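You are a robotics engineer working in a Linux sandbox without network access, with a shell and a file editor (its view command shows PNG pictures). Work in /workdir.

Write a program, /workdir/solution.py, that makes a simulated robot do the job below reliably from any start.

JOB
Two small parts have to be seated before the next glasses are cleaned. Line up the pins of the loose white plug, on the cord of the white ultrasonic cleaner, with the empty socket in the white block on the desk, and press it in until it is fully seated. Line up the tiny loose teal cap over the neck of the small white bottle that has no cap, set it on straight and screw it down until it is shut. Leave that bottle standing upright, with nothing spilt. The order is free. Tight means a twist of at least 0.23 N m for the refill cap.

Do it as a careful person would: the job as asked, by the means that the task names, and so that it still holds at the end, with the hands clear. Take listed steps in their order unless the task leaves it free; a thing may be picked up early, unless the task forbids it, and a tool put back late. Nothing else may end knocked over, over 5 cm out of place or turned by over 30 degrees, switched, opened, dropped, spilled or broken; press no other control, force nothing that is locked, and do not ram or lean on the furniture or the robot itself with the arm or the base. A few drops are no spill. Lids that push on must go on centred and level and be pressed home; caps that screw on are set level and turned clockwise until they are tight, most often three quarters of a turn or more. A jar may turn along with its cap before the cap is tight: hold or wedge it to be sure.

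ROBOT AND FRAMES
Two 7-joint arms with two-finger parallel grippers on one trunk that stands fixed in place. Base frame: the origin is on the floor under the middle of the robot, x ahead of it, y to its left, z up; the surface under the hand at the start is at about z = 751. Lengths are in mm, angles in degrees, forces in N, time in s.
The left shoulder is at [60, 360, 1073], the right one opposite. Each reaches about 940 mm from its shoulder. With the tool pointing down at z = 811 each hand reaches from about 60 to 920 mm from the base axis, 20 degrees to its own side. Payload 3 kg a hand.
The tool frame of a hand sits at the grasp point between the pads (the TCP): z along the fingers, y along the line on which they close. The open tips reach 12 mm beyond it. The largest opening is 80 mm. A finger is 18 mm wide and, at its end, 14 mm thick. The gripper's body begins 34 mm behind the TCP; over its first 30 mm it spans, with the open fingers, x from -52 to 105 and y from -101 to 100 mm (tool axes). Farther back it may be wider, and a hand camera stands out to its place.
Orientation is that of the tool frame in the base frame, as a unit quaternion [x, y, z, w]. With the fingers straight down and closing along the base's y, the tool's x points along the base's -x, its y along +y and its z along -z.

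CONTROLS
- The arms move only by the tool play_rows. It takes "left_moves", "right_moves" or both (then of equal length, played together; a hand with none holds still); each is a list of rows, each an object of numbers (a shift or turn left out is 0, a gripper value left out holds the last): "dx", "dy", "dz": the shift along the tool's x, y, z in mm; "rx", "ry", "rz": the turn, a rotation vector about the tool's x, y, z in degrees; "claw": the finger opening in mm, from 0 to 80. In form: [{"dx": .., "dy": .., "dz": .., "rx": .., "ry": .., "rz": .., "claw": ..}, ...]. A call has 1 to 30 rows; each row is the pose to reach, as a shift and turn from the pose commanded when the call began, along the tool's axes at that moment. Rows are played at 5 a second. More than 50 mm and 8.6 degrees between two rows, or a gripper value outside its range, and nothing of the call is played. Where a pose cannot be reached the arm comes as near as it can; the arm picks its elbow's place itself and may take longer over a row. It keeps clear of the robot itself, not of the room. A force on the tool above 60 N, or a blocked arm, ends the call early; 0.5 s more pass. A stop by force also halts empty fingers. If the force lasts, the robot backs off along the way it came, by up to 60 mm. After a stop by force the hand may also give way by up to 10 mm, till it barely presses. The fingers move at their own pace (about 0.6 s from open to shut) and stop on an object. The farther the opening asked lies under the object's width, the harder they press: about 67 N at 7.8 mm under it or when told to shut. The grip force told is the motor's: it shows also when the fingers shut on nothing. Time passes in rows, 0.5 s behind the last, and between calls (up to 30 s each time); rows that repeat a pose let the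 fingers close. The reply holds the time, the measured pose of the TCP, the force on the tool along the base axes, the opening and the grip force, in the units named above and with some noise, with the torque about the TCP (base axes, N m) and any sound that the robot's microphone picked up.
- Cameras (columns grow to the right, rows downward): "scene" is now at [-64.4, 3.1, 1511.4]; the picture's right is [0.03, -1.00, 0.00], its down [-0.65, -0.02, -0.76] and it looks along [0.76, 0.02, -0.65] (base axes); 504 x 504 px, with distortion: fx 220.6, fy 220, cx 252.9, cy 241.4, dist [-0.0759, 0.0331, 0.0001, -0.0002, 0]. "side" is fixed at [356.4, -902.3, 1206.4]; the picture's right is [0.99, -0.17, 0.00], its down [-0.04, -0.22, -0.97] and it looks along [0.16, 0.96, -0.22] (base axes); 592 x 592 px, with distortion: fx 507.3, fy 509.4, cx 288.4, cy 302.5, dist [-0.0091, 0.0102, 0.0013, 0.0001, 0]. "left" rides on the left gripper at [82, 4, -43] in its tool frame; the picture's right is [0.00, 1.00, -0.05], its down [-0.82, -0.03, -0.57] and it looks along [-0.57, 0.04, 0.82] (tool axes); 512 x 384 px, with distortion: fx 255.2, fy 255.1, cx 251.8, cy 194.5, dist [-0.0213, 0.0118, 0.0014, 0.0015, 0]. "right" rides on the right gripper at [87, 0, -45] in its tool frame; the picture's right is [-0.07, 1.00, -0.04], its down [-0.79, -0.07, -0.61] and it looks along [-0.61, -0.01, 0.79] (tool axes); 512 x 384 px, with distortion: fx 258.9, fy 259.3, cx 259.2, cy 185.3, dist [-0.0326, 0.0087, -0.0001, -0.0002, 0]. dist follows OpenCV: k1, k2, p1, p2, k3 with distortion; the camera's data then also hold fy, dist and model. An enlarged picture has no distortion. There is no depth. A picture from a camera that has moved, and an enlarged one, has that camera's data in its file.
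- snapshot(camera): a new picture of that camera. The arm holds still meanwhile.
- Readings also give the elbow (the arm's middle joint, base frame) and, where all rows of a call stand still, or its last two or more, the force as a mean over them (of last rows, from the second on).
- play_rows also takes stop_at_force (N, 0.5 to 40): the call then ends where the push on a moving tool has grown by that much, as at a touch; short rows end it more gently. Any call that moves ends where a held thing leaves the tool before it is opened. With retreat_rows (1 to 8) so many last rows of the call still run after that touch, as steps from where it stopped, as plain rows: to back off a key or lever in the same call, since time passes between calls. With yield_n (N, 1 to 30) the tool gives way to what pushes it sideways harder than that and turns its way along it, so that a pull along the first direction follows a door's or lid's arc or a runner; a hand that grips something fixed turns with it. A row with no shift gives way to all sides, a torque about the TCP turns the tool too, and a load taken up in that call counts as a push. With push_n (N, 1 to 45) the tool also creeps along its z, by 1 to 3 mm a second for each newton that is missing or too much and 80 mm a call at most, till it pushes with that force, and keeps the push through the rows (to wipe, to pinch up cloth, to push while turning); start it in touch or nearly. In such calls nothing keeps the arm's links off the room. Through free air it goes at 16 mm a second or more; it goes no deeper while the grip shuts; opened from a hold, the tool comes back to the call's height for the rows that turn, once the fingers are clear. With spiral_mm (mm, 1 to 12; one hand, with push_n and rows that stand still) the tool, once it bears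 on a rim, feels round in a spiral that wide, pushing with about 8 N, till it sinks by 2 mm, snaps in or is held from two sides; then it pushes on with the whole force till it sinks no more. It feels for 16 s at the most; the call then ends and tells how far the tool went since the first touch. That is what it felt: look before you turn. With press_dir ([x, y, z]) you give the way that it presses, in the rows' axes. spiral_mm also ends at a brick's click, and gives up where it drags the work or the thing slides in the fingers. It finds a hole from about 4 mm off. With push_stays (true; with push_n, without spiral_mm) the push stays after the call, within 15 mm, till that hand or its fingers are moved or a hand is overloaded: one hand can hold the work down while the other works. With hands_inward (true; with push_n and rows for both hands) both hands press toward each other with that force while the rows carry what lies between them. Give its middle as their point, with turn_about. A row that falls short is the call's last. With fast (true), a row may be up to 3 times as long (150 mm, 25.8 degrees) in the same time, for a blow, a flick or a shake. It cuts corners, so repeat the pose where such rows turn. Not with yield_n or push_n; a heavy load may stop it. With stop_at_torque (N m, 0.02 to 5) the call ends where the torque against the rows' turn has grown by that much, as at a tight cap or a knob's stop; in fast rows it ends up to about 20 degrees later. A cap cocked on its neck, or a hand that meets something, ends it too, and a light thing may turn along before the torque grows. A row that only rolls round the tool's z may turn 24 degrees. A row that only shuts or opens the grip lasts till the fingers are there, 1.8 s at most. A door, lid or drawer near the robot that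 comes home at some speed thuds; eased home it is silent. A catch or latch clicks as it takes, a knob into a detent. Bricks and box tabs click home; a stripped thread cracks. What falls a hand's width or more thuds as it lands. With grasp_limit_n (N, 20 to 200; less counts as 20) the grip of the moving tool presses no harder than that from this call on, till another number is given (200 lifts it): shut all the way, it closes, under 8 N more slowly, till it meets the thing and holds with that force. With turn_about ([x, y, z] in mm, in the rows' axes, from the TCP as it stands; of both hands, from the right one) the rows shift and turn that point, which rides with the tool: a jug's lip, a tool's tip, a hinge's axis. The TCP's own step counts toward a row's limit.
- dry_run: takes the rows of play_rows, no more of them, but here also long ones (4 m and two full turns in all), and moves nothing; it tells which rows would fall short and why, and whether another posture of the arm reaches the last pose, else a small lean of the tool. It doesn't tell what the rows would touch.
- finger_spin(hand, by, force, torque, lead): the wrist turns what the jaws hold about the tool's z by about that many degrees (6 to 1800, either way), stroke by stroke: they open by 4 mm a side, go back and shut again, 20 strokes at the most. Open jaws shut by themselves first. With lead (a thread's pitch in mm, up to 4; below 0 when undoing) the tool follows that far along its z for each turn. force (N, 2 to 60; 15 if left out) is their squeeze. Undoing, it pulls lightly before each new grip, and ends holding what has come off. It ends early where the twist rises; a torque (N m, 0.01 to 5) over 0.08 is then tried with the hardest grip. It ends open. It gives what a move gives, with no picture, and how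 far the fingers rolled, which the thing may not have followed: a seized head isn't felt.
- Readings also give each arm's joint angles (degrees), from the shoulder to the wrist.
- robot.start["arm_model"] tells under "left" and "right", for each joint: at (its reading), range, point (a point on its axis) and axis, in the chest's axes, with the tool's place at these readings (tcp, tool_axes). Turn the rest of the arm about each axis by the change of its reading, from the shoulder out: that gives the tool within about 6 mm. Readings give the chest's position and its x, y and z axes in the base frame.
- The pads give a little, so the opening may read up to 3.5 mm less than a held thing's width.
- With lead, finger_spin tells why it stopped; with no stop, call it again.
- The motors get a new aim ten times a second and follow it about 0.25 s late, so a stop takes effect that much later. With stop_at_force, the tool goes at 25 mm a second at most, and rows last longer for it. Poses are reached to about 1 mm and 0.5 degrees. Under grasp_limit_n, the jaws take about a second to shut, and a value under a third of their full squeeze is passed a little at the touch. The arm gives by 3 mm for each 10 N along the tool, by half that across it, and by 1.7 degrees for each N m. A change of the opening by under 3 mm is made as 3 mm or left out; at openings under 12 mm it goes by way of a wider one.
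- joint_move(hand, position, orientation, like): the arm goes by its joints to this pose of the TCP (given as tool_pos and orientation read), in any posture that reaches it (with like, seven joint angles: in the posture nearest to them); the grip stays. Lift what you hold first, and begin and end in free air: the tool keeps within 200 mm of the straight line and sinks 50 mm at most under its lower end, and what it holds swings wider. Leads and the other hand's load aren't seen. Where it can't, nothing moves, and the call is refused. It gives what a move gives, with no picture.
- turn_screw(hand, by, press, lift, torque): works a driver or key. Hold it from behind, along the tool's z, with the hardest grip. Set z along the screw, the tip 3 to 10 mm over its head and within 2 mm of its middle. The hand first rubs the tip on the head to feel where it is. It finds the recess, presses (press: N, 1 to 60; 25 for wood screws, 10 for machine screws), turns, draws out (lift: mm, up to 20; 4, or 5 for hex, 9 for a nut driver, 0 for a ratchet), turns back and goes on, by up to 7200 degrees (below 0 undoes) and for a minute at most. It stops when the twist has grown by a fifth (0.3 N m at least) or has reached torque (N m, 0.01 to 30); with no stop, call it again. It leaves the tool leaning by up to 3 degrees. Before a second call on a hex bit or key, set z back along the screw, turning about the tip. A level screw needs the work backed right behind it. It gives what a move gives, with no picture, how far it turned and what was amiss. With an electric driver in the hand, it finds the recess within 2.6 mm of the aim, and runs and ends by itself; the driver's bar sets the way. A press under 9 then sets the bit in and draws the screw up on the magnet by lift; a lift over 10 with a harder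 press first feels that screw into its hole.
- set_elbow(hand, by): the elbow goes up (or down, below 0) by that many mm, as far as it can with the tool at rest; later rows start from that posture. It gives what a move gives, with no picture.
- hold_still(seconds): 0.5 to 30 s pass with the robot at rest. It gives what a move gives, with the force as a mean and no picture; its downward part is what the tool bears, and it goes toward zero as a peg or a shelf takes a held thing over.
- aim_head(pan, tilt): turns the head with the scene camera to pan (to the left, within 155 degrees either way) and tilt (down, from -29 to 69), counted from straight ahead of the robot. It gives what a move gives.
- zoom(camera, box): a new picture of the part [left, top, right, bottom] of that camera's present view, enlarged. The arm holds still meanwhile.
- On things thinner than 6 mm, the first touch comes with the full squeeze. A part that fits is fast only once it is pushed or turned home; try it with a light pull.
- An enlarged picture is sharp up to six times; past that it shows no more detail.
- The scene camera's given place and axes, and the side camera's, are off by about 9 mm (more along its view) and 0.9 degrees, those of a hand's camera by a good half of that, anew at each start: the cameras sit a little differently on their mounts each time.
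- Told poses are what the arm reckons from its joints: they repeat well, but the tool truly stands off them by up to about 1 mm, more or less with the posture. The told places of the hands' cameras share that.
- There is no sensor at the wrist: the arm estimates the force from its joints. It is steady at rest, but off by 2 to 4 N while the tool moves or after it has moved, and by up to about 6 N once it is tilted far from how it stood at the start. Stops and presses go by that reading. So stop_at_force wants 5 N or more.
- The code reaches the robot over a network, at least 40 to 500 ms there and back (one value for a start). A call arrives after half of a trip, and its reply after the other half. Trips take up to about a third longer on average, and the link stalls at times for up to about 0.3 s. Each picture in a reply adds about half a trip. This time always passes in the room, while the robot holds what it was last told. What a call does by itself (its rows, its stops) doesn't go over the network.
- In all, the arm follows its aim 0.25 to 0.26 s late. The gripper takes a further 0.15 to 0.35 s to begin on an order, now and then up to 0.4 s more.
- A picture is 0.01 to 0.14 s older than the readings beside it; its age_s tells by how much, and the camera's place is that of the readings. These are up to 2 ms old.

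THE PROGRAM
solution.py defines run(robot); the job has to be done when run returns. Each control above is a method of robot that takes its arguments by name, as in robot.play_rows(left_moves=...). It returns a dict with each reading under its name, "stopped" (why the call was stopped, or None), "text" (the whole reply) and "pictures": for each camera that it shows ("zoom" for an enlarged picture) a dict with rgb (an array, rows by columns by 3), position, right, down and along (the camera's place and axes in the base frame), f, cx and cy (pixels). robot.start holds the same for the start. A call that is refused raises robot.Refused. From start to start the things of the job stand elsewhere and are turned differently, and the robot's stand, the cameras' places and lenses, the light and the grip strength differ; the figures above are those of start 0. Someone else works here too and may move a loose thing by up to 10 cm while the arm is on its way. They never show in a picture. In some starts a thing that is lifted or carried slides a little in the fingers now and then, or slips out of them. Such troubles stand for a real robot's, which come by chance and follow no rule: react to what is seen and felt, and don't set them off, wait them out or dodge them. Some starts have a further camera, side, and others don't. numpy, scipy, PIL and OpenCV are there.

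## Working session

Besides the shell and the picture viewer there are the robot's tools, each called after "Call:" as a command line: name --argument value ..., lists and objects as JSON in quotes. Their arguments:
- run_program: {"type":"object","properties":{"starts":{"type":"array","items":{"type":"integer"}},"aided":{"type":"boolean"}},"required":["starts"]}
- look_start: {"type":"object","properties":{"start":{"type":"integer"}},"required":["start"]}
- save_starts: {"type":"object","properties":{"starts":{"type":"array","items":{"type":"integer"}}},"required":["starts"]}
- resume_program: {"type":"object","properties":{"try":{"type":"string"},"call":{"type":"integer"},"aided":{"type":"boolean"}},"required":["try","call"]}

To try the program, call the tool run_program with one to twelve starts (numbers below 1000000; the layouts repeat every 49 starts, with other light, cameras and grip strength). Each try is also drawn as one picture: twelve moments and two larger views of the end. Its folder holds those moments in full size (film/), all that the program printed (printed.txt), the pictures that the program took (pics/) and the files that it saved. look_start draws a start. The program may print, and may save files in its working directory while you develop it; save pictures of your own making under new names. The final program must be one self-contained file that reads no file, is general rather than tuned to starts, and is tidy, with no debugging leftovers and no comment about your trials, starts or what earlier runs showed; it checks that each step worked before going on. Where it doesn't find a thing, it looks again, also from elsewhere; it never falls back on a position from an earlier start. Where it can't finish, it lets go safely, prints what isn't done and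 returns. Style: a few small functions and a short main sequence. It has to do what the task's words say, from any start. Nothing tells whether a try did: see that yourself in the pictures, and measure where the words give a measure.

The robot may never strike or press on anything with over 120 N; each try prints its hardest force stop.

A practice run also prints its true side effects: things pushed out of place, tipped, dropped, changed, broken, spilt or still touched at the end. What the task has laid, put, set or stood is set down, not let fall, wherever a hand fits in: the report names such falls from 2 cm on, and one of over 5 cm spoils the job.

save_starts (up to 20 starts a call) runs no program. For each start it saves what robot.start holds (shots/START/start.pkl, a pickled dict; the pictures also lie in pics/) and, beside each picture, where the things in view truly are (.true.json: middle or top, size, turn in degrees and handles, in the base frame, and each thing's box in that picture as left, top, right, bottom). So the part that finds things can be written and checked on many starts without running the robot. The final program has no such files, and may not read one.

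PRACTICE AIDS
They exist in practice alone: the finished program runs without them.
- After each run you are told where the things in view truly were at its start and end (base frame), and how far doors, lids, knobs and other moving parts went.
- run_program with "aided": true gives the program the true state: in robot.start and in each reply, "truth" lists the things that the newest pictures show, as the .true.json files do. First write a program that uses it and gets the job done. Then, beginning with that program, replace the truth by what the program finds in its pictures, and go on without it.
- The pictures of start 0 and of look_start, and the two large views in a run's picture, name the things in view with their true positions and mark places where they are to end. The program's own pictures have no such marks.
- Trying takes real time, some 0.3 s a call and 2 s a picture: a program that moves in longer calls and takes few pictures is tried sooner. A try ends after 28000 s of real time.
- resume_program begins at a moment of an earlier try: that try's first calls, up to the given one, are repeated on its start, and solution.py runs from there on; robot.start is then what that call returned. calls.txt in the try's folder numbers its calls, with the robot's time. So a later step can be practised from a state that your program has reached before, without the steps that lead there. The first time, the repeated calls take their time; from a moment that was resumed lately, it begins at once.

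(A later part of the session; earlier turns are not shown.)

View /tmp/m.png

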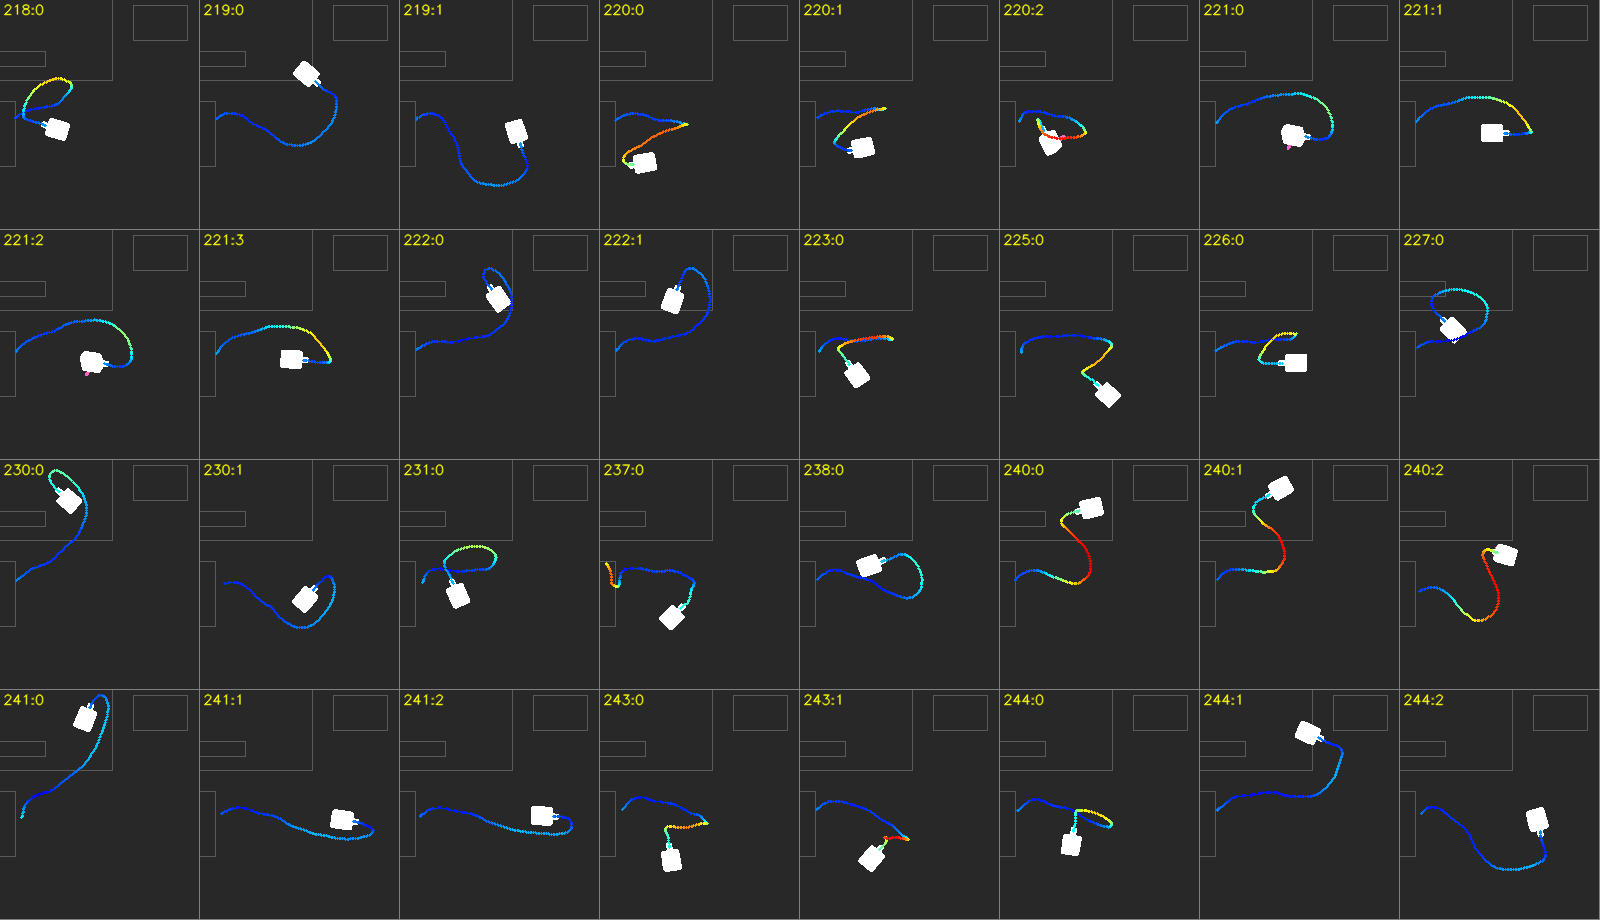

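```bash
cd /workdir && wc -l src/*.py && cat src/a_head.py src/b_arm.py src/c_move.py
```

```text
   90 src/a_head.py
   64 src/b_arm.py
  288 src/c_move.py
   82 src/d_view.py
   96 src/e_fit.py
  188 src/f_find.py
  183 src/g_cap.py
  173 src/h_plug.py
  158 src/i_plugging.py
   23 src/j_main.py
 1345 total
"""Screw the cap on the refill bottle and plug in the ultrasonic cleaner.

Lengths are in mm and angles in degrees; a pose is a 4 x 4 matrix in the base frame.
"""
import contextlib
import itertools
from collections import namedtuple

import cv2
import numpy as np
from scipy import ndimage
from scipy.optimize import least_squares
from scipy.spatial.distance import cdist
from scipy.spatial.transform import Rotation
from scipy.stats import binom

UP = np.array([0.0, 0.0, 1.0])
TEAL, WHITE = (-1, 1, 0), (1, 1, -1)
PLUG_WIDTH, SLEEVE_WIDTH, PLAY = 38, 10, 14
PLUG_CLAW = PLUG_WIDTH + PLAY
CORD_OUTLET, CORD_LENGTH = (-165, 292, 16), 380
SWING_SPOTS = (-180, 55, 0), (-195, 100, 0), (-240, 110, 0)
RNG = np.random.default_rng(0)
SEEDS = np.array([(-a, 20, a, 110, b, 40, c) for a in (-40, 0, 40) for b in (-90, 0, 90) for c in (-130, 40)], float)

Plan = namedtuple("Plan", "worth arm route postures")
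Fit = namedtuple("Fit", "share place")


class Failed(Exception):
    """A step could not be done."""


# ---------------------------------------------------------------- geometry

def unit(v):
    return v / np.maximum(np.linalg.norm(v, axis=-1, keepdims=True), 1e-9)


def length(v):
    return np.linalg.norm(v, axis=-1)


def pose(place=(0, 0, 0), turn=(0, 0, 0)):
    """Pose (or a stack of poses) from a place and a rotation vector."""
    place, turn = np.broadcast_arrays(np.asarray(place, float), np.asarray(turn, float))
    T = np.tile(np.eye(4), place.shape[:-1] + (1, 1))
    T[..., :3, :3] = Rotation.from_rotvec(np.radians(turn)).as_matrix()
    T[..., :3, 3] = place
    return T


def turn_of(T):
    return np.degrees(Rotation.from_matrix(T[..., :3, :3]).as_rotvec())


def inverse(T):
    return np.linalg.inv(T)


def apply(T, points):
    points = np.asarray(points, float)
    if points.ndim == 1:
        return T[..., :3, :3] @ points + T[..., :3, 3]
    return points @ np.swapaxes(T[..., :3, :3], -1, -2) + T[..., None, :3, 3]


def shifted(T, by):
    return pose(by) @ T


def tool_pose(place, heading, lean=0.0):
    """Fingers down with the camera towards heading, then the fingers swung that way by lean."""
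    return pose(place, (0, 0, heading)) @ pose(turn=(0, -lean, 0)) @ pose(turn=(180, 0, 0))


def bearing(v):
    return np.degrees(np.arctan2(v[1], v[0]))


def heading_of(tool):
    return bearing(np.cross(UP, tool[:3, 1]))


def between(A, B, shares):
    """Poses on the straight way from A to B."""
    step = inverse(A) @ B
    return [A @ pose(step[..., :3, 3] * s, turn_of(step) * s) for s in shares]


# ---------------------------------------------------------------- arm model and planning

class Kinematics:
    """One arm as a chain of joints, wrapped in spheres. Works on stacks of postures."""

    def __init__(self, model, chest, camera):
        self.zero = np.array(model["at"])
        self.low, self.high = np.array(model["range"]).T
        self.low[3] = 35  # keeps the elbow short of its full stretch
        self.points = np.array(model["point"]) + chest
        self.axes = unit(np.array(model["axis"]))
        self.cross = np.cross(np.eye(3), self.axes[:, None])
        self.tool = pose(np.array(model["tcp"]) + chest, turn_of(np.array(model["tool_axes"]).T))
        shoulder, elbow, wrist = self.points[[1, 3, 4]]
        back = self.axes[4] * np.sign(self.axes[4] @ (elbow - wrist))
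        forearm = ((0, 0, 58), (0, 65, 62), (70, 88, 42), (130, 80, 42), (190, 40, 62), (250, 0, 65), (320, 0, 68))
        self.links = [(4, wrist + b * back + s * self.axes[5], r) for b, s, r in forearm] + [
            (2, elbow, 95), (2, (shoulder + elbow) / 2, 90),
            (0, shoulder, 125), (0, shoulder - 140 * UP, 90), (0, shoulder - 280 * UP, 105)]
        self.hand = np.array(
            [(0, y, -53, 21) for y in np.linspace(-82, 82, 9)] + [(0, y, -80, 30) for y in np.linspace(-75, 75, 7)]
            + [(-38, y, z, 18) for y in (-12, 12) for z in (-54, -72)]
            + [(*apply(camera, (0, 0, -15)), 22), (60, 0, -78, 16)]
            + [(0, 88, -105, 16), (0, 0, -128, 50), (0, -62, -122, 32), (0, 0, -190, 56), (0, 0, -245, 56)])

    def chain(self, Q):
        """The motion of each link away from the model's posture."""
        a = np.radians(Q - self.zero)[..., None, None]
        R = np.eye(3) + np.sin(a) * self.cross + (1 - np.cos(a)) * (self.cross @ self.cross)
        T = np.tile(np.eye(4), Q.shape + (1, 1))
        T[..., :3, :3] = R
        T[..., :3, 3] = self.points - np.einsum("bjkl,jl->bjk", R, self.points)
        for j in range(1, 7):
            T[:, j] = T[:, j - 1] @ T[:, j]
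        return T

    def solve(self, Q, goals, steps=40):
        """Postures near Q that reach the goals, and which of them do."""
        for _ in range(steps):
            T = self.chain(Q)
            tool = T[:, 6] @ self.tool
            miss = np.c_[(goals[..., :3, 3] - tool[:, :3, 3]) / 300,
                         np.radians(turn_of(goals[..., :3, :3] @ tool[:, :3, :3].swapaxes(1, 2)))]
            axes = np.einsum("bjkl,jl->bjk", T[..., :3, :3], self.axes)
            points = np.einsum("bjkl,jl->bjk", T[..., :3, :3], self.points) + T[..., :3, 3]
            J = np.concatenate([np.cross(axes, tool[:, None, :3, 3] - points) / 300, axes], 2)
            step = np.degrees(J @ np.linalg.solve(J.swapaxes(1, 2) @ J + 1e-3 * np.eye(6), miss[..., None]))[..., 0]
            Q = np.clip(Q + step / np.maximum(1, length(step) / 40)[:, None], self.low + 2, self.high - 2)
        return Q, length(miss) < 2e-3

    def hand_spheres(self, claw):
        """Centres and radii in the tool frame. The fingertips are left out, as they go among the things."""
        hand = np.array([(0, claw / 2 + 14, -22, 13), (0, -claw / 2 - 14, -22, 13), *self.hand])
        return hand[:, :3], hand[:, 3]

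    def spheres(self, Q, claw):
        T, (hand, radii) = self.chain(Q), self.hand_spheres(claw)
        centres = [apply(T[:, 6] @ self.tool, hand)] + [apply(T[:, j], [c]) for j, c, _ in self.links]
        return np.concatenate(centres, 1), np.r_[radii, [r for _, _, r in self.links]]

    def slack(self, Q):
        return np.minimum(Q - self.low, self.high - Q).min(-1)


class Room:
    """Boxes that the arms keep clear of, in the desk frame.

    That frame lies on the desk under the socket's holes, with x into the socket and y to the left.
    """

    def __init__(self):
        self.desk = None
        self.boxes = {
            "shelf": [(-80, 95, 250), (235, 1000, 320)], "shelf end": [(-80, 68, 234), (235, 95, 320)],
            "shelf leg": [(50, 68, 0), (200, 105, 250)], "block": [(0, -54, 0), (70, 54, 128)],
            "cleaner": [(-252, 290, 0), (-122, 500, 100)], "glasses": [(-52, 229, 0), (-22, 365, 44)],
            "temples": [(-40, 240, 0), (115, 380, 42)],
            "lamp": [(-80, -240, 285), (240, -60, 460)], "monitor": [(70, 400, 320), (170, 1030, 680)],
            "jug": [(-530, 615, 0), (-245, 940, 150)], "left things": [(-300, 545, 0), (235, 1200, 130)],
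            "back": [(130, -400, 0), (400, 1200, 250)], "wall": [(240, -900, 0), (400, 1500, 1500)],
            "side wall": [(-1500, -900, 0), (400, -720, 1500)]}

    def at(self, *point):
        return apply(self.desk, point)

    def note_bottle(self, foot):
        """The bottle is kept as its axis; clearance() adds its radius."""
        x, y, _ = apply(inverse(self.desk), foot)
        self.boxes["bottle"] = [(x, y, 0), (x, y, 90)]

    def clearance(self, centres, radii, skip):
        """For each set of spheres, the least gap to the boxes and the least height over the desk."""
        local = apply(inverse(self.desk), centres).astype(np.float32).T.copy()
        gaps = np.inf
        for name, box in self.boxes.items():
            if name not in skip:
                gap = np.sqrt(sum((v - v.clip(low, high)) ** 2 for v, low, high in zip(local, *np.float32(box))))
                gaps = np.minimum(gaps, gap - 23 * (name == "bottle"))
        return (gaps.T - radii).min(1), (local[2].T - radii).min(1)

    def hides(self, target, eye):
        line = np.linspace(target + unit(eye - target), eye, 100)[None]
        return self.clearance(line, 0, skip=("glasses", "temples", "jug"))[0][0] <= 0


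class Arm:
    """One arm: its readings, its moves and the choice of its postures."""

    def __init__(self, cell, side):
        self.cell, self.side, self.width = cell, side, 0
        self.mount = inverse(self.tool) @ cell.lenses[side].pose
        self.kin = Kinematics(cell.state["arm_model"][side], cell.state["chest position"], self.mount)
        self.rest = tool_pose((400, 480 if side == "left" else -480, 1200), 180)

    def read(self, name):
        return np.array(self.cell.state[f"{self.side}_{name}"], float)

    @property
    def tool(self):
        return pose(self.read("tool_pos"), Rotation.from_quat(self.read("orientation")).as_rotvec(degrees=True))

    @property
    def other(self):
        return self.cell.right if self.side == "left" else self.cell.left

    def play(self, steps, claw=None, **options):
        """Play steps given in the tool frame; tells why the call was stopped, if it was."""
        rows = [dict(zip(("dx", "dy", "dz", "rx", "ry", "rz"), map(float, (*T[:3, 3], *turn_of(T))))) for T in steps]
        if claw is not None:
            rows = [dict(row, claw=float(claw)) for row in rows]
        return self.cell.do("play_rows", **{f"{self.side}_moves": rows}, **options)["stopped"]

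    def move(self, goal, pace=40, **options):
        """Go straight to the goal. The last row is short, so that the arm settles exactly."""
        step = inverse(self.tool) @ goal
        way, turn = length(step[:3, 3]), length(turn_of(step))
        count = int(max(way / pace, turn / 8)) + 1
        if count > 28:
            return self.move(between(self.tool, goal, [0.5])[0], pace, **options) or self.move(goal, pace, **options)
        last = 1 / max(way / 2.5, turn / 1.2, 1)
        shares = [*np.linspace(0, 1 - last, count + 1)[1:], 1] if last < 0.5 else [1]
        return self.play(between(np.eye(4), step, shares), **options)

    def settle(self, goal):
        """Go to the goal and take out what error is left."""
        self.move(goal, 20)
        for _ in range(3):
            step = inverse(self.tool) @ goal
            if max(length(step[:3, 3]), length(turn_of(step))) < 0.3:
                break
            self.play([step @ pose((0, 0, -2.5))] * 2 + [step])

    def grip(self, claw, force=200):
        self.play([np.eye(4)], claw, grasp_limit_n=force)

    def clearance(self, Q, claw, skip=(), beside=None):
        """For each posture, the least gap to the room and the robot, and the least height over the desk."""
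        centres, radii = self.kin.spheres(Q, claw)
        gap, height = self.cell.room.clearance(centres[:, :-3], radii[:-3], skip)
        beside = self.other.read("joint angles") if beside is None else beside
        others, sizes = self.other.kin.spheres(beside[None], 60)
        apart = (cdist(centres.reshape(-1, 3), others[0]) - sizes).min(1).reshape(len(Q), -1)
        own = length(centres[:, :-8, None] - centres[:, None, -4:]) - radii[:-8, None] - radii[-4:]
        return np.minimum(gap, np.minimum((apart - radii).min(1), own.min((1, 2)))), height

    def hand_gaps(self, routes, claw, floor=0, skip=()):
        """For each route (a list of poses), the least gap that the hand alone has at its poses."""
        centres, radii = self.kin.hand_spheres(claw)
        gap, height = self.cell.room.clearance(apply(np.reshape(routes, (-1, 4, 4)), centres), radii, skip)
        return np.minimum(gap, height - floor).reshape(len(routes), -1).min(1)

    def choose(self, routes, claw, merit=0.0, margin=25, least=0, floor=0, skip=(), beside=None, seeds=SEEDS):
        """Of several routes the best that the arm can follow clear of everything, or None."""
        routes, now, gap = np.array(routes), self.read("joint angles"), self.hand_gaps(routes, claw, floor, skip)
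        merit = RNG.normal(merit, self.cell.variety, len(routes))
        promise = np.where(gap > least, merit + 2 * np.minimum(gap / margin, 1), -np.inf)
        order, best = np.argsort(-promise)[:min(900, (gap > least).sum())], None
        for batch in (order[k:k + 30] for k in range(0, len(order), 30)):
            if best and best.worth > promise[batch[0]] + 0.3:
                break
            index = np.repeat(batch, len(seeds) + 1)
            Q = np.tile([now, *seeds], (len(batch), 1))[:, None]
            ease = np.full(len(Q), np.inf)
            for step in range(4 * routes.shape[1] - 3):
                goals, = between(routes[index, step // 4], routes[index, (step + 3) // 4], [step % 4 / 4])
                postures, keep = self.kin.solve(Q[:, -1], goals, 5 if step else 20)
                gap_now, height = self.clearance(postures, claw, skip, beside)
                gap_now = np.minimum(gap_now, height - floor)
                ease = np.minimum(ease, 2 * np.minimum(gap_now / margin, 1) + np.minimum(self.kin.slack(postures) / 20, 1))
                keep &= gap_now > least
                Q, index, ease = np.concatenate([Q, postures[:, None]], 1)[keep], index[keep], ease[keep]
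                if not len(Q):
                    break
            worth = ease + merit[index] - length(Q[:, 1, :5:2]) / 400 - length(Q[:, 1] - now) / 600
            best = best_plan([best] + [Plan(w, self, routes[i], q[1::4]) for w, i, q in zip(worth, index, Q)])
        return best

    def rate(self, ways):
        """For chains of postures: their cost, the way covered along each, and how far it stays within safe gaps."""
        Q = ways.reshape(-1, 7)
        gap, height = np.reshape(self.clearance(Q, self.read("finger_gap")), (2, len(ways), -1))
        places = (self.kin.chain(Q)[:, 6] @ self.kin.tool)[:, :3, 3].reshape(len(ways), -1, 3)
        strides = length(np.gradient(places, axis=1)) + 2 * length(np.gradient(ways, axis=1))
        risk = 60 * np.maximum(0, 1 - gap / 90) ** 3 + 30 * np.maximum(0, 1 - height / 160) ** 2
        run, gap = strides.cumsum(1), np.minimum(gap, height)
        needed = np.minimum(gap[:, :1] + run / 12, gap[:, -1:] + (run[:, -1:] - run) / 12).clip(max=45) - 10
        return (strides * (1 + risk)).sum(1), run, (gap - needed).min(1)

    def way_to(self, goal):
        """Postures that lead to the goal in short stages, well clear of things and high over the desk."""
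        curve = binom.pmf(range(5), 4, np.linspace(0, 1, 60)[:, None])
        best = np.linspace(self.read("joint angles"), goal, 5)
        for spread in (0, 35, 50, 70):
            middle = best
            while spread > 4:
                knots = np.tile(best, (32, 1, 1))
                knots[1:, 1:4] = RNG.normal(middle[1:4], spread, (31, 3, 7)).clip(self.kin.low + 5, self.kin.high - 5)
                cost, _, safety = self.rate(curve @ knots)
                knots = knots[np.argsort(cost - 100 * np.minimum(safety, 0))]
                best, middle, spread = knots[0], knots[:6].mean(0), spread * 0.8
            cost, run, safety = (value[0] for value in self.rate(curve @ best[None]))
            if safety > 0 and (spread or cost < 1.3 * run[-1]):
                stops = np.linspace(0, run[-1], int(run[-1] / 220) + 2)[1:]
                return (curve @ best)[np.searchsorted(run, stops)]
        raise Failed("the arm has no clear way")

    def travel(self, goal):
        """Go to a posture by the joints."""
        for Q in self.way_to(goal):
            T = self.kin.chain(Q[None])[0, 6] @ self.kin.tool
            if self.cell.do("joint_move", hand=self.side, position=T[:3, 3].tolist(), like=Q.tolist(),
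                            orientation=Rotation.from_matrix(T[:3, :3]).as_quat().tolist())["stopped"]:
                raise Failed("the arm met something on its way")

    def park(self):
        if length((self.tool - self.rest)[:3, 3]) > 20:
            self.travel(sure(self.choose([[self.rest]], 80)).postures[0])

    def view(self, target, reach):
        """An enlarged picture of what lies within reach of the target."""
        return self.cell.zoom(self.side, self.tool @ self.mount, target, reach)

    def aim(self, target, side, slope, distance, rolls=range(-180, 180, 30)):
        """Point the camera at the target from about that side, slope and distance; tells whether it could."""
        for back, drop, swing in itertools.product((0, 50, 110, 190), (0, 12, -12), (0, 20, -20)):
            camera = pose(target, (side + swing + 90) * UP) @ pose(turn=(drop - slope - 90, 0, 0))
            camera = camera @ pose((0, 0, -distance - back))
            if not self.cell.room.hides(target, camera[:3, 3]):
                routes = [[camera @ pose(turn=roll * UP) @ inverse(self.mount)] for roll in rolls]
                plan = self.choose(routes, 80, margin=80, least=45, floor=65)
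                if plan:
                    self.travel(plan.postures[0])
                    return True
        return False

    def approach(self, goal):
        """Go to the goal gently; on meeting something, go back."""
        start = self.tool
        if self.move(goal, 5, stop_at_force=12):
            self.move(start, 15)
            raise Failed("the hand met something on its way")
        self.settle(goal)

    def holds(self):
        return abs(self.read("finger_gap") - self.width) < 5

    def take(self, width, force=200):
        self.width = width
        self.grip(0, force)
        if not self.holds():
            raise Failed("the fingers missed what they should take")

    def carry(self, way):
        for goal in way:
            if self.move(goal, 15) or not self.holds():
                raise Failed("what the hand carried slipped out or got caught")

    def put_down(self, way):
        """Carry what is held along the way, the last leg of it only till it touches."""
        self.carry(way[:-1])
        self.move(way[-1], 5, stop_at_force=7)

    def press(self, direction, force, **options):
        self.play([np.eye(4)] * 12, push_n=force, press_dir=(direction @ self.tool[:3, :3]).tolist(), **options)

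    def withdraw(self, claw, way):
        """Let go and draw back along the fingers, as far as there is room for it."""
        self.grip(claw)
        ways = np.linspace(20, way, 5)
        routes = [[self.tool, self.tool @ pose(-back * UP)] for back in ways]
        plan = self.choose(routes, claw, ways / 50, margin=10, least=-30, floor=-30, skip=["bottle"], seeds=())
        self.move((plan.route if plan else routes[0])[1], 15)


def best_plan(plans):
    return max(filter(None, plans), key=lambda plan: plan.worth, default=None)


def sure(plan):
    if plan is None:
        raise Failed("no arm can get there")
    return plan


def begin(plans):
    """Bring an arm to the start of the best of the plans."""
    plan = sure(best_plan(plans))
    plan.arm.other.park()
    plan.arm.travel(plan.postures[0])
    return plan


class Cell:
    """The robot with its newest readings, and the room."""

    def __init__(self, robot):
        self.robot, self.state, self.room, self.sounds = robot, dict(robot.start), Room(), ""
        self.variety = 0.0  # grows with each new try of a step, so that other plans get their turn
        self.lenses = {name: View(picture) for name, picture in robot.start["pictures"].items()}
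        self.corrections = {name: np.eye(4) for name in self.lenses}
        self.arms = self.left, self.right = Arm(self, "left"), Arm(self, "right")

    def do(self, control, **arguments):
        try:
            reply = getattr(self.robot, control)(**arguments)
        except self.robot.Refused as refusal:
            raise Failed(f"{control} was refused: {refusal}") from None
        self.state.update(reply)
        self.sounds += "".join(line for line in reply["text"].splitlines() if line.startswith("heard"))
        return reply

    def park(self):
        for arm in self.arms:
            arm.park()

    def turn_head(self, pan, tilt):
        self.do("aim_head", pan=pan, tilt=tilt)
        self.lenses["scene"] = View(self.do("snapshot", camera="scene")["pictures"]["scene"])

    def view(self, target, reach):
        """An enlarged picture from the head of what lies within reach of the target."""
        return self.zoom("scene", self.lenses["scene"].pose, target, reach)

    def zoom(self, camera, place, target, reach):
        lens = self.lenses[camera]
        x, y, depth = apply(inverse(place @ self.corrections[camera]), target)
        half = lens.size * min(0.5, reach * lens.focal / depth / lens.size[1])
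        middle = np.clip(lens.middle + lens.focal * np.array([x, y]) / depth, half, lens.size - half)
        box = [int(v) for v in (*(middle - half), *(middle + half))]
        return View(self.do("zoom", camera=camera, box=box)["pictures"]["zoom"], self.corrections[camera])
```

```bash
cd /workdir && cat src/d_view.py src/e_fit.py
```

```text
# ---------------------------------------------------------------- pictures

class View:
    """A picture with its camera."""

    def __init__(self, picture, correction=np.eye(4)):
        self.rgb = cv2.GaussianBlur(np.asarray(picture["rgb"], np.float32), (0, 0), 1)
        axes = np.array([picture[name] for name in ("right", "down", "along")]).T
        self.pose = pose(picture["position"], turn_of(axes)) @ correction
        self.focal, self.middle = picture["f"], np.array([picture["cx"], picture["cy"]])
        self.size = np.array(self.rgb.shape[1::-1])
        self.tones = 3 * self.rgb - 2 * self.rgb.mean(2, keepdims=True)

    def project(self, points):
        local = apply(inverse(self.pose), points)
        return self.middle + self.focal * local[..., :2] / local[..., 2:]

    def rays(self, pixels):
        return unit(np.insert(pixels - self.middle, 2, self.focal, -1)) @ self.pose[:3, :3].T

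    def on_level(self, pixels, height):
        eye, rays = self.pose[:3, 3], self.rays(pixels)
        return eye + rays * (height - eye[2]) / rays[..., 2:]

    def scale(self, point):
        """Pixels to the mm at that point."""
        return self.focal / apply(inverse(self.pose), point)[..., 2]

    def disc(self, height, width):
        """A filter kernel of that width in mm, for things at that height in the middle of the picture."""
        size = int(width * self.scale(self.on_level(self.size / 2, height))) | 1
        return cv2.getStructuringElement(cv2.MORPH_ELLIPSE, (size, size))


def circle(radius, height=0.0):
    angles = np.linspace(0, 2 * np.pi, 48, endpoint=False)
    return np.c_[radius * np.cos(angles), radius * np.sin(angles), np.full(48, height)]


def sample(image, pixels):
    return cv2.remap(image, pixels.astype(np.float32), None, cv2.INTER_LINEAR, borderMode=cv2.BORDER_REPLICATE)


def find_holes(view, height):
    """Pixels of the socket's left and right hole: a pair of black dots on a wide, light ground."""
    grey = view.rgb.mean(2)
    ground = cv2.morphologyEx(grey, cv2.MORPH_CLOSE, view.disc(height, 10))
    dark = 0.65 - grey / (ground + 1)
    labels, count = ndimage.label(dark > 0)
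    dots = np.reshape(ndimage.center_of_mass(dark, labels, range(1, count + 1)), (-1, 2))[:, ::-1]
    places = view.on_level(dots, height)
    best, found = 0.45, None
    for pair in np.argwhere(length(places[:, None] - places - (0, 19, 0)) < 6):
        around = places[pair].mean(0) + np.r_[circle(3), circle(19)][:, ::-1]
        light = sample(grey, view.project(around[None]))
        contrast = (light.min() - sample(grey, dots[None, pair]).max()) / (light.max() + 10)
        if contrast > best:
            best, found = contrast, dots[pair]
    return found


def calibrate(sights, desk):
    """From sights of the holes (camera, view, pixels): the desk frame and how each camera really sits."""
    spreads = {"scene": [5, 5, 11, 0.6, 0.6, 0.6], "left": [3, 3, 7, 0.3, 0.3, 0.3], "right": [3, 3, 7, 0.3, 0.3, 0.3]}

    def unpack(x):
        errors = x[4:].reshape(3, 6) * list(spreads.values())
        return desk @ pose(x[:3], x[3] * UP), dict(zip(spreads, pose(errors[:, :3], errors[:, 3:])))

    def misses(x):
        frame, corrections = unpack(x)
        holes, found = apply(frame, [(0, 9.5, 80), (0, -9.5, 80)]), [x[4:]]
        for camera, view, pixels in sights:
            local = apply(inverse(view.pose @ corrections[camera]), holes)
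            a, b = (pixels - view.middle) * local[:, 2:] / view.focal - local[:, :2]
            found += [(a + b) / 0.8, (a - b) * view.scale(holes[0]) / 0.15]
        return np.concatenate(found)

    calibrate.n = len(sights)  # DEBUG
    return unpack(least_squares(misses, np.zeros(22), loss="soft_l1", f_scale=2).x)


# ---------------------------------------------------------------- shapes and their outlines

def turned(*profile):
    """Points of a body of revolution, from pairs of radius and height."""
    return np.concatenate([circle(*ring) for ring in profile])


def rounded_box(size, radius):
    ball = unit(np.array(list(itertools.product((-1, -0.4, -0.01, 0.01, 0.4, 1), repeat=3))))
    return np.sign(ball) * (np.array(size) / 2 - radius) + radius * ball


# A shape is a list of convex parts. The origin is under the cap and the bottle, and in the plug's middle.
CAP = [turned((12.2, 0), (12.2, 14), (11.4, 15.2))]
BOTTLE = [turned((19.5, 0), (22.1, 2.6), (22.1, 75.5), (19, 84.3), (9.7, 91)), turned((9.7, 90), (9.7, 104))]
PLUG = [rounded_box((35, 39, 23), 4), apply(pose(2 * UP, (90, 0, 0)), turned((5.2, 18.5), (5.2, 34))),
        *(turned((2.3, -11), (2.3, -29), (1.1, -31)) + (x, 0, 0) for x in (-9.5, 9.5))]


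def outline(shape, place, view):
    """Points on the shape's silhouette, their pixels, and the outward directions there in the picture."""
    points, normals, hulls = [], [], []
    for part in shape:
        part = apply(place, part)
        ring = cv2.convexHull(view.project(part).astype(np.float32), returnPoints=False)[:, 0]
        corners = part[np.r_[ring, ring[0]]]
        pixels = view.project(corners)
        sides = np.diff(pixels, axis=0)
        outward = unit(sides[:, ::-1] * (1, -1))
        run = np.r_[0, length(sides).cumsum()]
        stops = np.arange(0, run[-1], view.scale(place[:3, 3]))
        points.append(np.array([np.interp(stops, run, values) for values in corners.T]).T)
        normals.append(outward[np.searchsorted(run, stops, "right") - 1])
        hulls.append((outward, (outward * pixels[1:]).sum(1)))
    points, normals = np.concatenate(points), np.concatenate(normals)
    pixels = view.project(points)
    shown = ((pixels > 5) & (pixels < view.size - 5)).all(1)
    for outward, levels in hulls:
        shown &= (pixels @ outward.T - levels).max(1) > -0.1
    return points[shown], pixels[shown], normals[shown]


def edges(shape, place, view, reach):
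    """For each outline point: how a change of pose moves it, the way to the nearby edge, its blur and its strength."""
    points, pixels, normals = outline(shape, place, view)
    if not len(points):
        return np.zeros((0, 9))
    ways, scale = np.linspace(-reach, reach, 31), view.scale(points)[:, None]
    line = pixels[:, None] + (ways * scale)[..., None] * normals[:, None]
    ahead, behind = (sample(view.tones, line + side * normals[:, None]) for side in (1.5, -1.5))
    change = length(ahead - behind) / (length(ahead + behind).mean(1, keepdims=True) + 100)
    odds = (change * np.exp(-(ways / reach) ** 2) + 1e-4) ** 4
    odds /= odds.sum(1, keepdims=True)
    way = odds @ ways
    rays = view.rays(pixels) @ view.pose[:3, :3]
    across = np.c_[normals, -(normals * rays[:, :2]).sum(1) / rays[:, 2]] @ view.pose[:3, :3].T @ place[:3, :3]
    swing = np.radians(np.cross(apply(inverse(place), points), across))
    return np.c_[across, swing, way, odds @ ways ** 2 - way ** 2, np.tanh(change.max(1) / 0.04) ** 2]


def fit(shape, place, views, freedom, reaches=(8, 6, 4, 3, 2, 1.5, 1, 1, 0.7)):
    """Move the shape till its outline lies on edges. Gives the share of it that does, and the pose.

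    freedom tells how far it may shift along and turn about each of its axes in one round.
    """
    for reach in reaches:
        found = np.concatenate([edges(shape, place, view, reach) for view in views])
        J, (way, blur, strength) = found[:, :6] * freedom, found[:, 6:].T
        weighted = J.T * strength / (blur + way ** 2 + (reach / 3) ** 2) / 5
        step = np.linalg.solve(weighted @ J + np.eye(6), weighted @ way) * freedom
        place = place @ pose(step[:3], step[3:])
    return Fit((strength * (abs(way) < reach / 2)).sum() / (len(way) + 1), place)


def best_fit(fits):
    return max(fits, key=lambda found: found.share)


def standouts(view, feet, colour, radius, height):
    """The three of these feet on which a cylinder of that size best stands out by its colour."""
    signal = np.log(view.rgb + 25) @ np.float32(colour)
    away = unit((feet - view.pose[:3, 3]) * (1, 1, 0))[:, None]
    axis, across = feet[:, None] + np.outer(np.linspace(0, height, 8), UP), np.cross(away, UP)

    def contrast(points, outward):
        inside, outside = (sample(signal, view.project(points + r * outward)) for r in (radius - 5, radius + 5))
        return np.tanh((inside - outside) / 0.15)

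    sides = np.minimum(contrast(axis, across), contrast(axis, -across))
    votes = np.c_[sides, contrast(axis[:, :1], -away), contrast(axis[:, -1:], away)].sum(1)
    for _ in range(3):
        best = feet[votes.argmax()]
        votes[length(feet - best) < 50] = -np.inf
        yield best
```

```bash
cd /workdir && cat src/f_find.py src/j_main.py
```

```text
# ---------------------------------------------------------------- finding things

def survey(cell):
    """Find the socket, and with it the desk frame and the true seats of the cameras."""
    for arm in cell.arms:
        arm.move(arm.rest)
    height = 751 + 80
    for pan, y in ((0, -170), (-20, -400), (10, 100)):
        cell.turn_head(pan, 45)
        view = cell.view((870, y, height), 260)
        holes = find_holes(view, height)
        if holes is not None:
            break
    else:
        raise Failed("the socket was not found")
    sights = [("scene", view, holes)]
    cell.room.desk = pose(view.on_level(holes, height).mean(0) - 80 * UP)
    cell.room.boxes["unknown"] = [(-620, -80, 0), (-220, 600, 110)]
    for arm in (cell.right, cell.left):
        for side, slope, distance, roll in ((180, 35, 400, 180), (180, 22, 250, 180), (205, 35, 260, 260),
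                                            (155, 35, 260, 100), (180, 45, 230, 20)):
            target = cell.room.at(0, 0, 80)
            if arm.aim(target, side, slope, distance, (roll, roll - 30, roll + 30)):
                view = arm.view(target, 70)
                holes = find_holes(view, target[2])
                if holes is not None:
                    sights.append((arm.side, view, holes))
                    cell.room.desk, corrections = calibrate(sights, cell.room.desk)
        arm.park()
        if sum(sight[0] == arm.side for sight in sights) < 2:
            raise Failed("the socket could not be seen from near by")
    cell.corrections = corrections
    cell.turn_head(0, 45)


def spots(cell, low, high, *looks):
    """Where a thing may stand in a part of the desk, with the camera that shows it: the head's, then a hand's."""
    feet = apply(cell.room.desk, np.mgrid[low[0]:high[0]:4, low[1]:high[1]:4, :1].reshape(3, -1).T)
    cell.park()
    for camera, side in ((cell, None), (cell.right, 250), (cell.right, 130)):
        if side is None or camera.aim(feet.mean(0), side, 60, 480):
            for foot in standouts(camera.view(feet.mean(0), (high[1] - low[1]) / 2), feet, *looks):
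                yield camera, foot


def measure(camera, shape, foot, rise=4):
    """The fit of an upright thing that stands near that point; rise is how far its height may be off."""
    height = shape[-1][:, 2].max()
    view = camera.view(foot + height / 2 * UP, 35 + height / 2.5)
    place = fit(shape, pose(foot), [view], (8, 8, 0, 0, 0, 0), (18, 14, 10, 7, 5)).place
    return fit(shape, place, [view], (4, 4, rise, 0, 0, 0), (4, 3, 2, 1.5, 1.5, 1.2, 1.2, 1.2))


def find_bottle(cell):
    """The foot of the bottle that stands in front of the cleaner, and whether the cap is on it."""
    for name in ("unknown", "bottle"):
        cell.room.boxes.pop(name, None)
    for camera, foot in spots(cell, (-630, -100), (-210, 610), WHITE, 22, 76):
        share, place = measure(camera, BOTTLE, foot, rise=0)
        if share > 0.65:
            foot = place[:3, 3]
            cell.room.note_bottle(foot)
            view = camera.view(foot + 90 * UP, 60)
            top, body = np.log(sample(view.rgb, view.project(foot + np.outer((104, 50), UP))[None])[0] + 25) @ TEAL
            return foot, top - body > 0.15
    raise Failed("no standing bottle was found")


def fit_cap(views, middle):
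    """The pose of the loose cap, whichever way up it lies. Its open end shows a rim around a hollow."""
    guesses = [pose(middle, spin * UP) @ pose(turn=(tip, 0, 0)) for spin, tip in ((0, 0), (0, 90), (60, 90), (120, 90))]
    share, cap = best_fit(fit(CAP, guess @ pose(-7.6 * UP), views, (5, 5, 5, 10, 10, 0), (14, 10, 7, 5, 4, 3, 2, 1.5, 1.5, 1.5))
                          for guess in guesses)
    ends = (cap, cap @ pose(15.2 * UP, (180, 0, 0)))
    view, k = min(itertools.product(views, (0, 1)), key=lambda pair: unit(pair[0].pose[:3, 3] - middle) @ ends[pair[1]][:3, 2])
    rings = sample(view.rgb[..., 1], view.project(apply(ends[k], [circle(radius) for radius in (7, 9.5, 10.5, 11.5)])))
    fit_cap.hollow = np.median(rings[0] / rings.max(0))  # DEBUG
    return Fit(share, ends[k] if np.median(rings[0] / rings.max(0)) < 0.87 else ends[1 - k])


def find_cap(cell):
    arm = cell.right
    for _, foot in spots(cell, (-630, -200), (-100, 610), TEAL, 12, 15):
        place = foot + 9 * UP
        views = [arm.view(place, 40) for side in (235, 180, 125) if arm.aim(place, side, 45, 260)]
        if len(views) > 1:
            share, cap = fit_cap(views, place)
            if share > 0.7:
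                return cap
    raise Failed("the cap was not found")


def confirm(arm, shape, foot, slack):
    """The exact foot of a thing, by a look from the hand just before it is touched."""
    share, place = measure(arm, shape, foot)
    if share < 0.6 or length(place[:3, 3] - foot) > slack:
        raise Failed("a thing is no longer where it was seen")
    return place[:3, 3]


def whiteness(view):
    """A picture in which the plug and its cord stand out from the mat, its print and the desk."""
    return np.log(view.rgb + 0.4 * view.rgb.mean()) @ np.float32((0.55, 1, -0.55))


def cord_votes(view, height, hidden):
    """For each pixel, from -1 to 1, how much it looks like a part of the cord or may hide one."""
    vote = np.tanh(cv2.morphologyEx(whiteness(view), cv2.MORPH_TOPHAT, view.disc(height, 16)) / 0.12 - 0.8)
    for part in hidden:
        cv2.fillConvexPoly(vote, cv2.convexHull(np.int32(view.project(part))), 0.5)
    vote[[0, -1]] = vote[:, [0, -1]] = 0
    return vote


def trace_cord(room, views, plug=None):
    """The cord's course from the plug, or else from the cleaner, by a beam search in steps of 10 mm."""
    outlet = room.at(*CORD_OUTLET)
    if plug is None:
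        cords, hidden = RNG.normal(outlet, (10, 10, 2), (800, 1, 3)) + [(-3, 9, 0), (0, 0, 0)], []
    else:
        cords, hidden = apply(plug, [[(0, -24, 2), (0, -34, 2)]]), [apply(plug, PLUG[0] * 1.1)]
    votes, scores = [cord_votes(view, room.desk[2, 3] + 50, hidden) for view in views], np.zeros(len(cords))
    for rest in range(CORD_LENGTH, 0, -10):
        parents = RNG.integers(len(cords), size=30000)
        last = unit(cords[parents, -1] - cords[parents, -2])
        ahead = unit(RNG.normal(last, 0.35))
        points = cords[parents, -1:] + ahead[:, None] * [[3.3], [6.7], [10]]
        tips, height = points[:, -1], points[:, -1, 2] - room.desk[2, 3]
        scores = scores[parents] - 3 * length(ahead - last) ** 2 - np.maximum(-height, height / 300)
        if hidden:
            scores -= np.maximum(0, length(tips - outlet) - rest - 50) + np.maximum(0, 19 - length(tips - plug[:3, 3]))
        for vote, view in zip(votes, views):
            pixels = view.project(cords)
            fresh = (length(pixels[:, :-3] - pixels[:, -1:]) > 7 * view.scale(cords[:, -1:])).all(1)
            scores += np.minimum(sample(vote, view.project(points)).min(1), fresh[parents]) * 4 / len(views)
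        order = np.argsort(-scores)
        keep = order[np.sort(np.unique(tips[order] // 4 @ (1, 1e3, 1e6), return_index=True)[1])[:800]]
        cords, scores = np.concatenate([cords[parents[keep]], tips[keep, None]], 1), scores[keep]
    trace_cord.score = scores[0]  # DEBUG
    return ndimage.gaussian_filter1d(ndimage.zoom(cords[0], (3, 1), order=1), 2, axis=0, mode="nearest")


def spot_plug(room, views):
    """About where the plug is: the white lump to which the cord leads from the cleaner."""
    end = trace_cord(room, views)[-4]
    places = RNG.normal((*end[:2], room.desk[2, 3] + 25), (40, 40, 5), (9000, 3))
    votes = -(length(places - end) / 130) ** 2
    for view in views:
        rings = (view.project(places[:, None] + circle(radius) @ view.pose[:3, :3].T) for radius in (9, 36))
        inside, around = (np.sort(sample(whiteness(view), ring)) for ring in rings)
        votes += np.tanh((inside[:, 16] - around[:, 32]) / 0.2) / len(views)
    return places[votes.argmax()]


def fit_plug(room, views, middle):
    """The pose of the plug that lies near that point, whichever way round."""
    def rated(guess):
        share, place = fit(PLUG, guess, views, (5, 5, 5, 10, 10, 10), (6, 5, 4, 3, 2, 1.5, 1.2))
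        lowest = apply(place, np.concatenate(PLUG))[:, 2].min() - room.desk[2, 3] - 1
        return Fit(share + place[2, 2] / 50 - max(0, abs(lowest) - 4) / 60, place)

    guesses = pose(RNG.normal(middle, 4, (50, 3)), RNG.normal(0, 90, (50, 3)))
    best = best_fit(fit(PLUG[:1], guess, views, (5, 5, 5, 12, 12, 12), (16, 12, 10, 8, 6, 5, 4, 3, 3)) for guess in guesses)
    flips = pose(turn=Rotation.create_group("O").as_rotvec(degrees=True))
    for changes in (flips, pose(RNG.normal(0, 2, (16, 3)), RNG.normal(0, 12, (16, 3))), flips):
        best = best_fit(rated(guess) for guess in (best.place, *best.place @ changes))
    return best


def find_plug(cell):
    """The pose of the loose plug, and the course of its cord from there."""
    arm, room = cell.right, cell.room
    cell.park()
    middle, swing = room.at(-130, 150, 40), RNG.normal(0, 30 * cell.variety)
    near, wide = [], [cell.view(middle, 240)]
    wide += [arm.view(middle, 220) for side in (135, 240) if arm.aim(middle, side + swing, 40, 430)]
    place = spot_plug(room, wide)
    for side, slope in ((250, 45), (190, 75), (185, 40), (125, 50)):
        if arm.aim(place, side + swing, slope, 300):
            near.append(arm.view(place, 70))
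            wide.append(arm.view((2 * place + room.at(*CORD_OUTLET)) / 3, 200))
    if len(near) > 1:
        share, plug = fit_plug(room, near, spot_plug(room, wide))
        if share > 0.7:
            return plug, trace_cord(room, wide, plug)
    raise Failed("the plug was not found")


# ---------------------------------------------------------------- the job

def persist(step, cell, tries):
    """Try the step till it works; tells whether it did."""
    for count in range(tries):
        cell.variety = 0.15 * count
        try:
            step(cell)
            return True
        except Failed as trouble:
            print(f"{step.__name__}, try {count + 1}: {trouble}")
            log('TROUBLE', step.__name__, trouble); dump()  # DEBUG
    return False


def run(robot):
    cell = Cell(robot)
    ready = persist(survey, cell, 3)
    if not (ready and persist(plug_in, cell, 7)):
        print("Not done: the plug is not seated in the socket.")
    if not (ready and persist(shut_bottle, cell, 7)):
        print("Not done: the cap is not screwed tight on the bottle.")
    persist(Cell.park, cell, 3)
```

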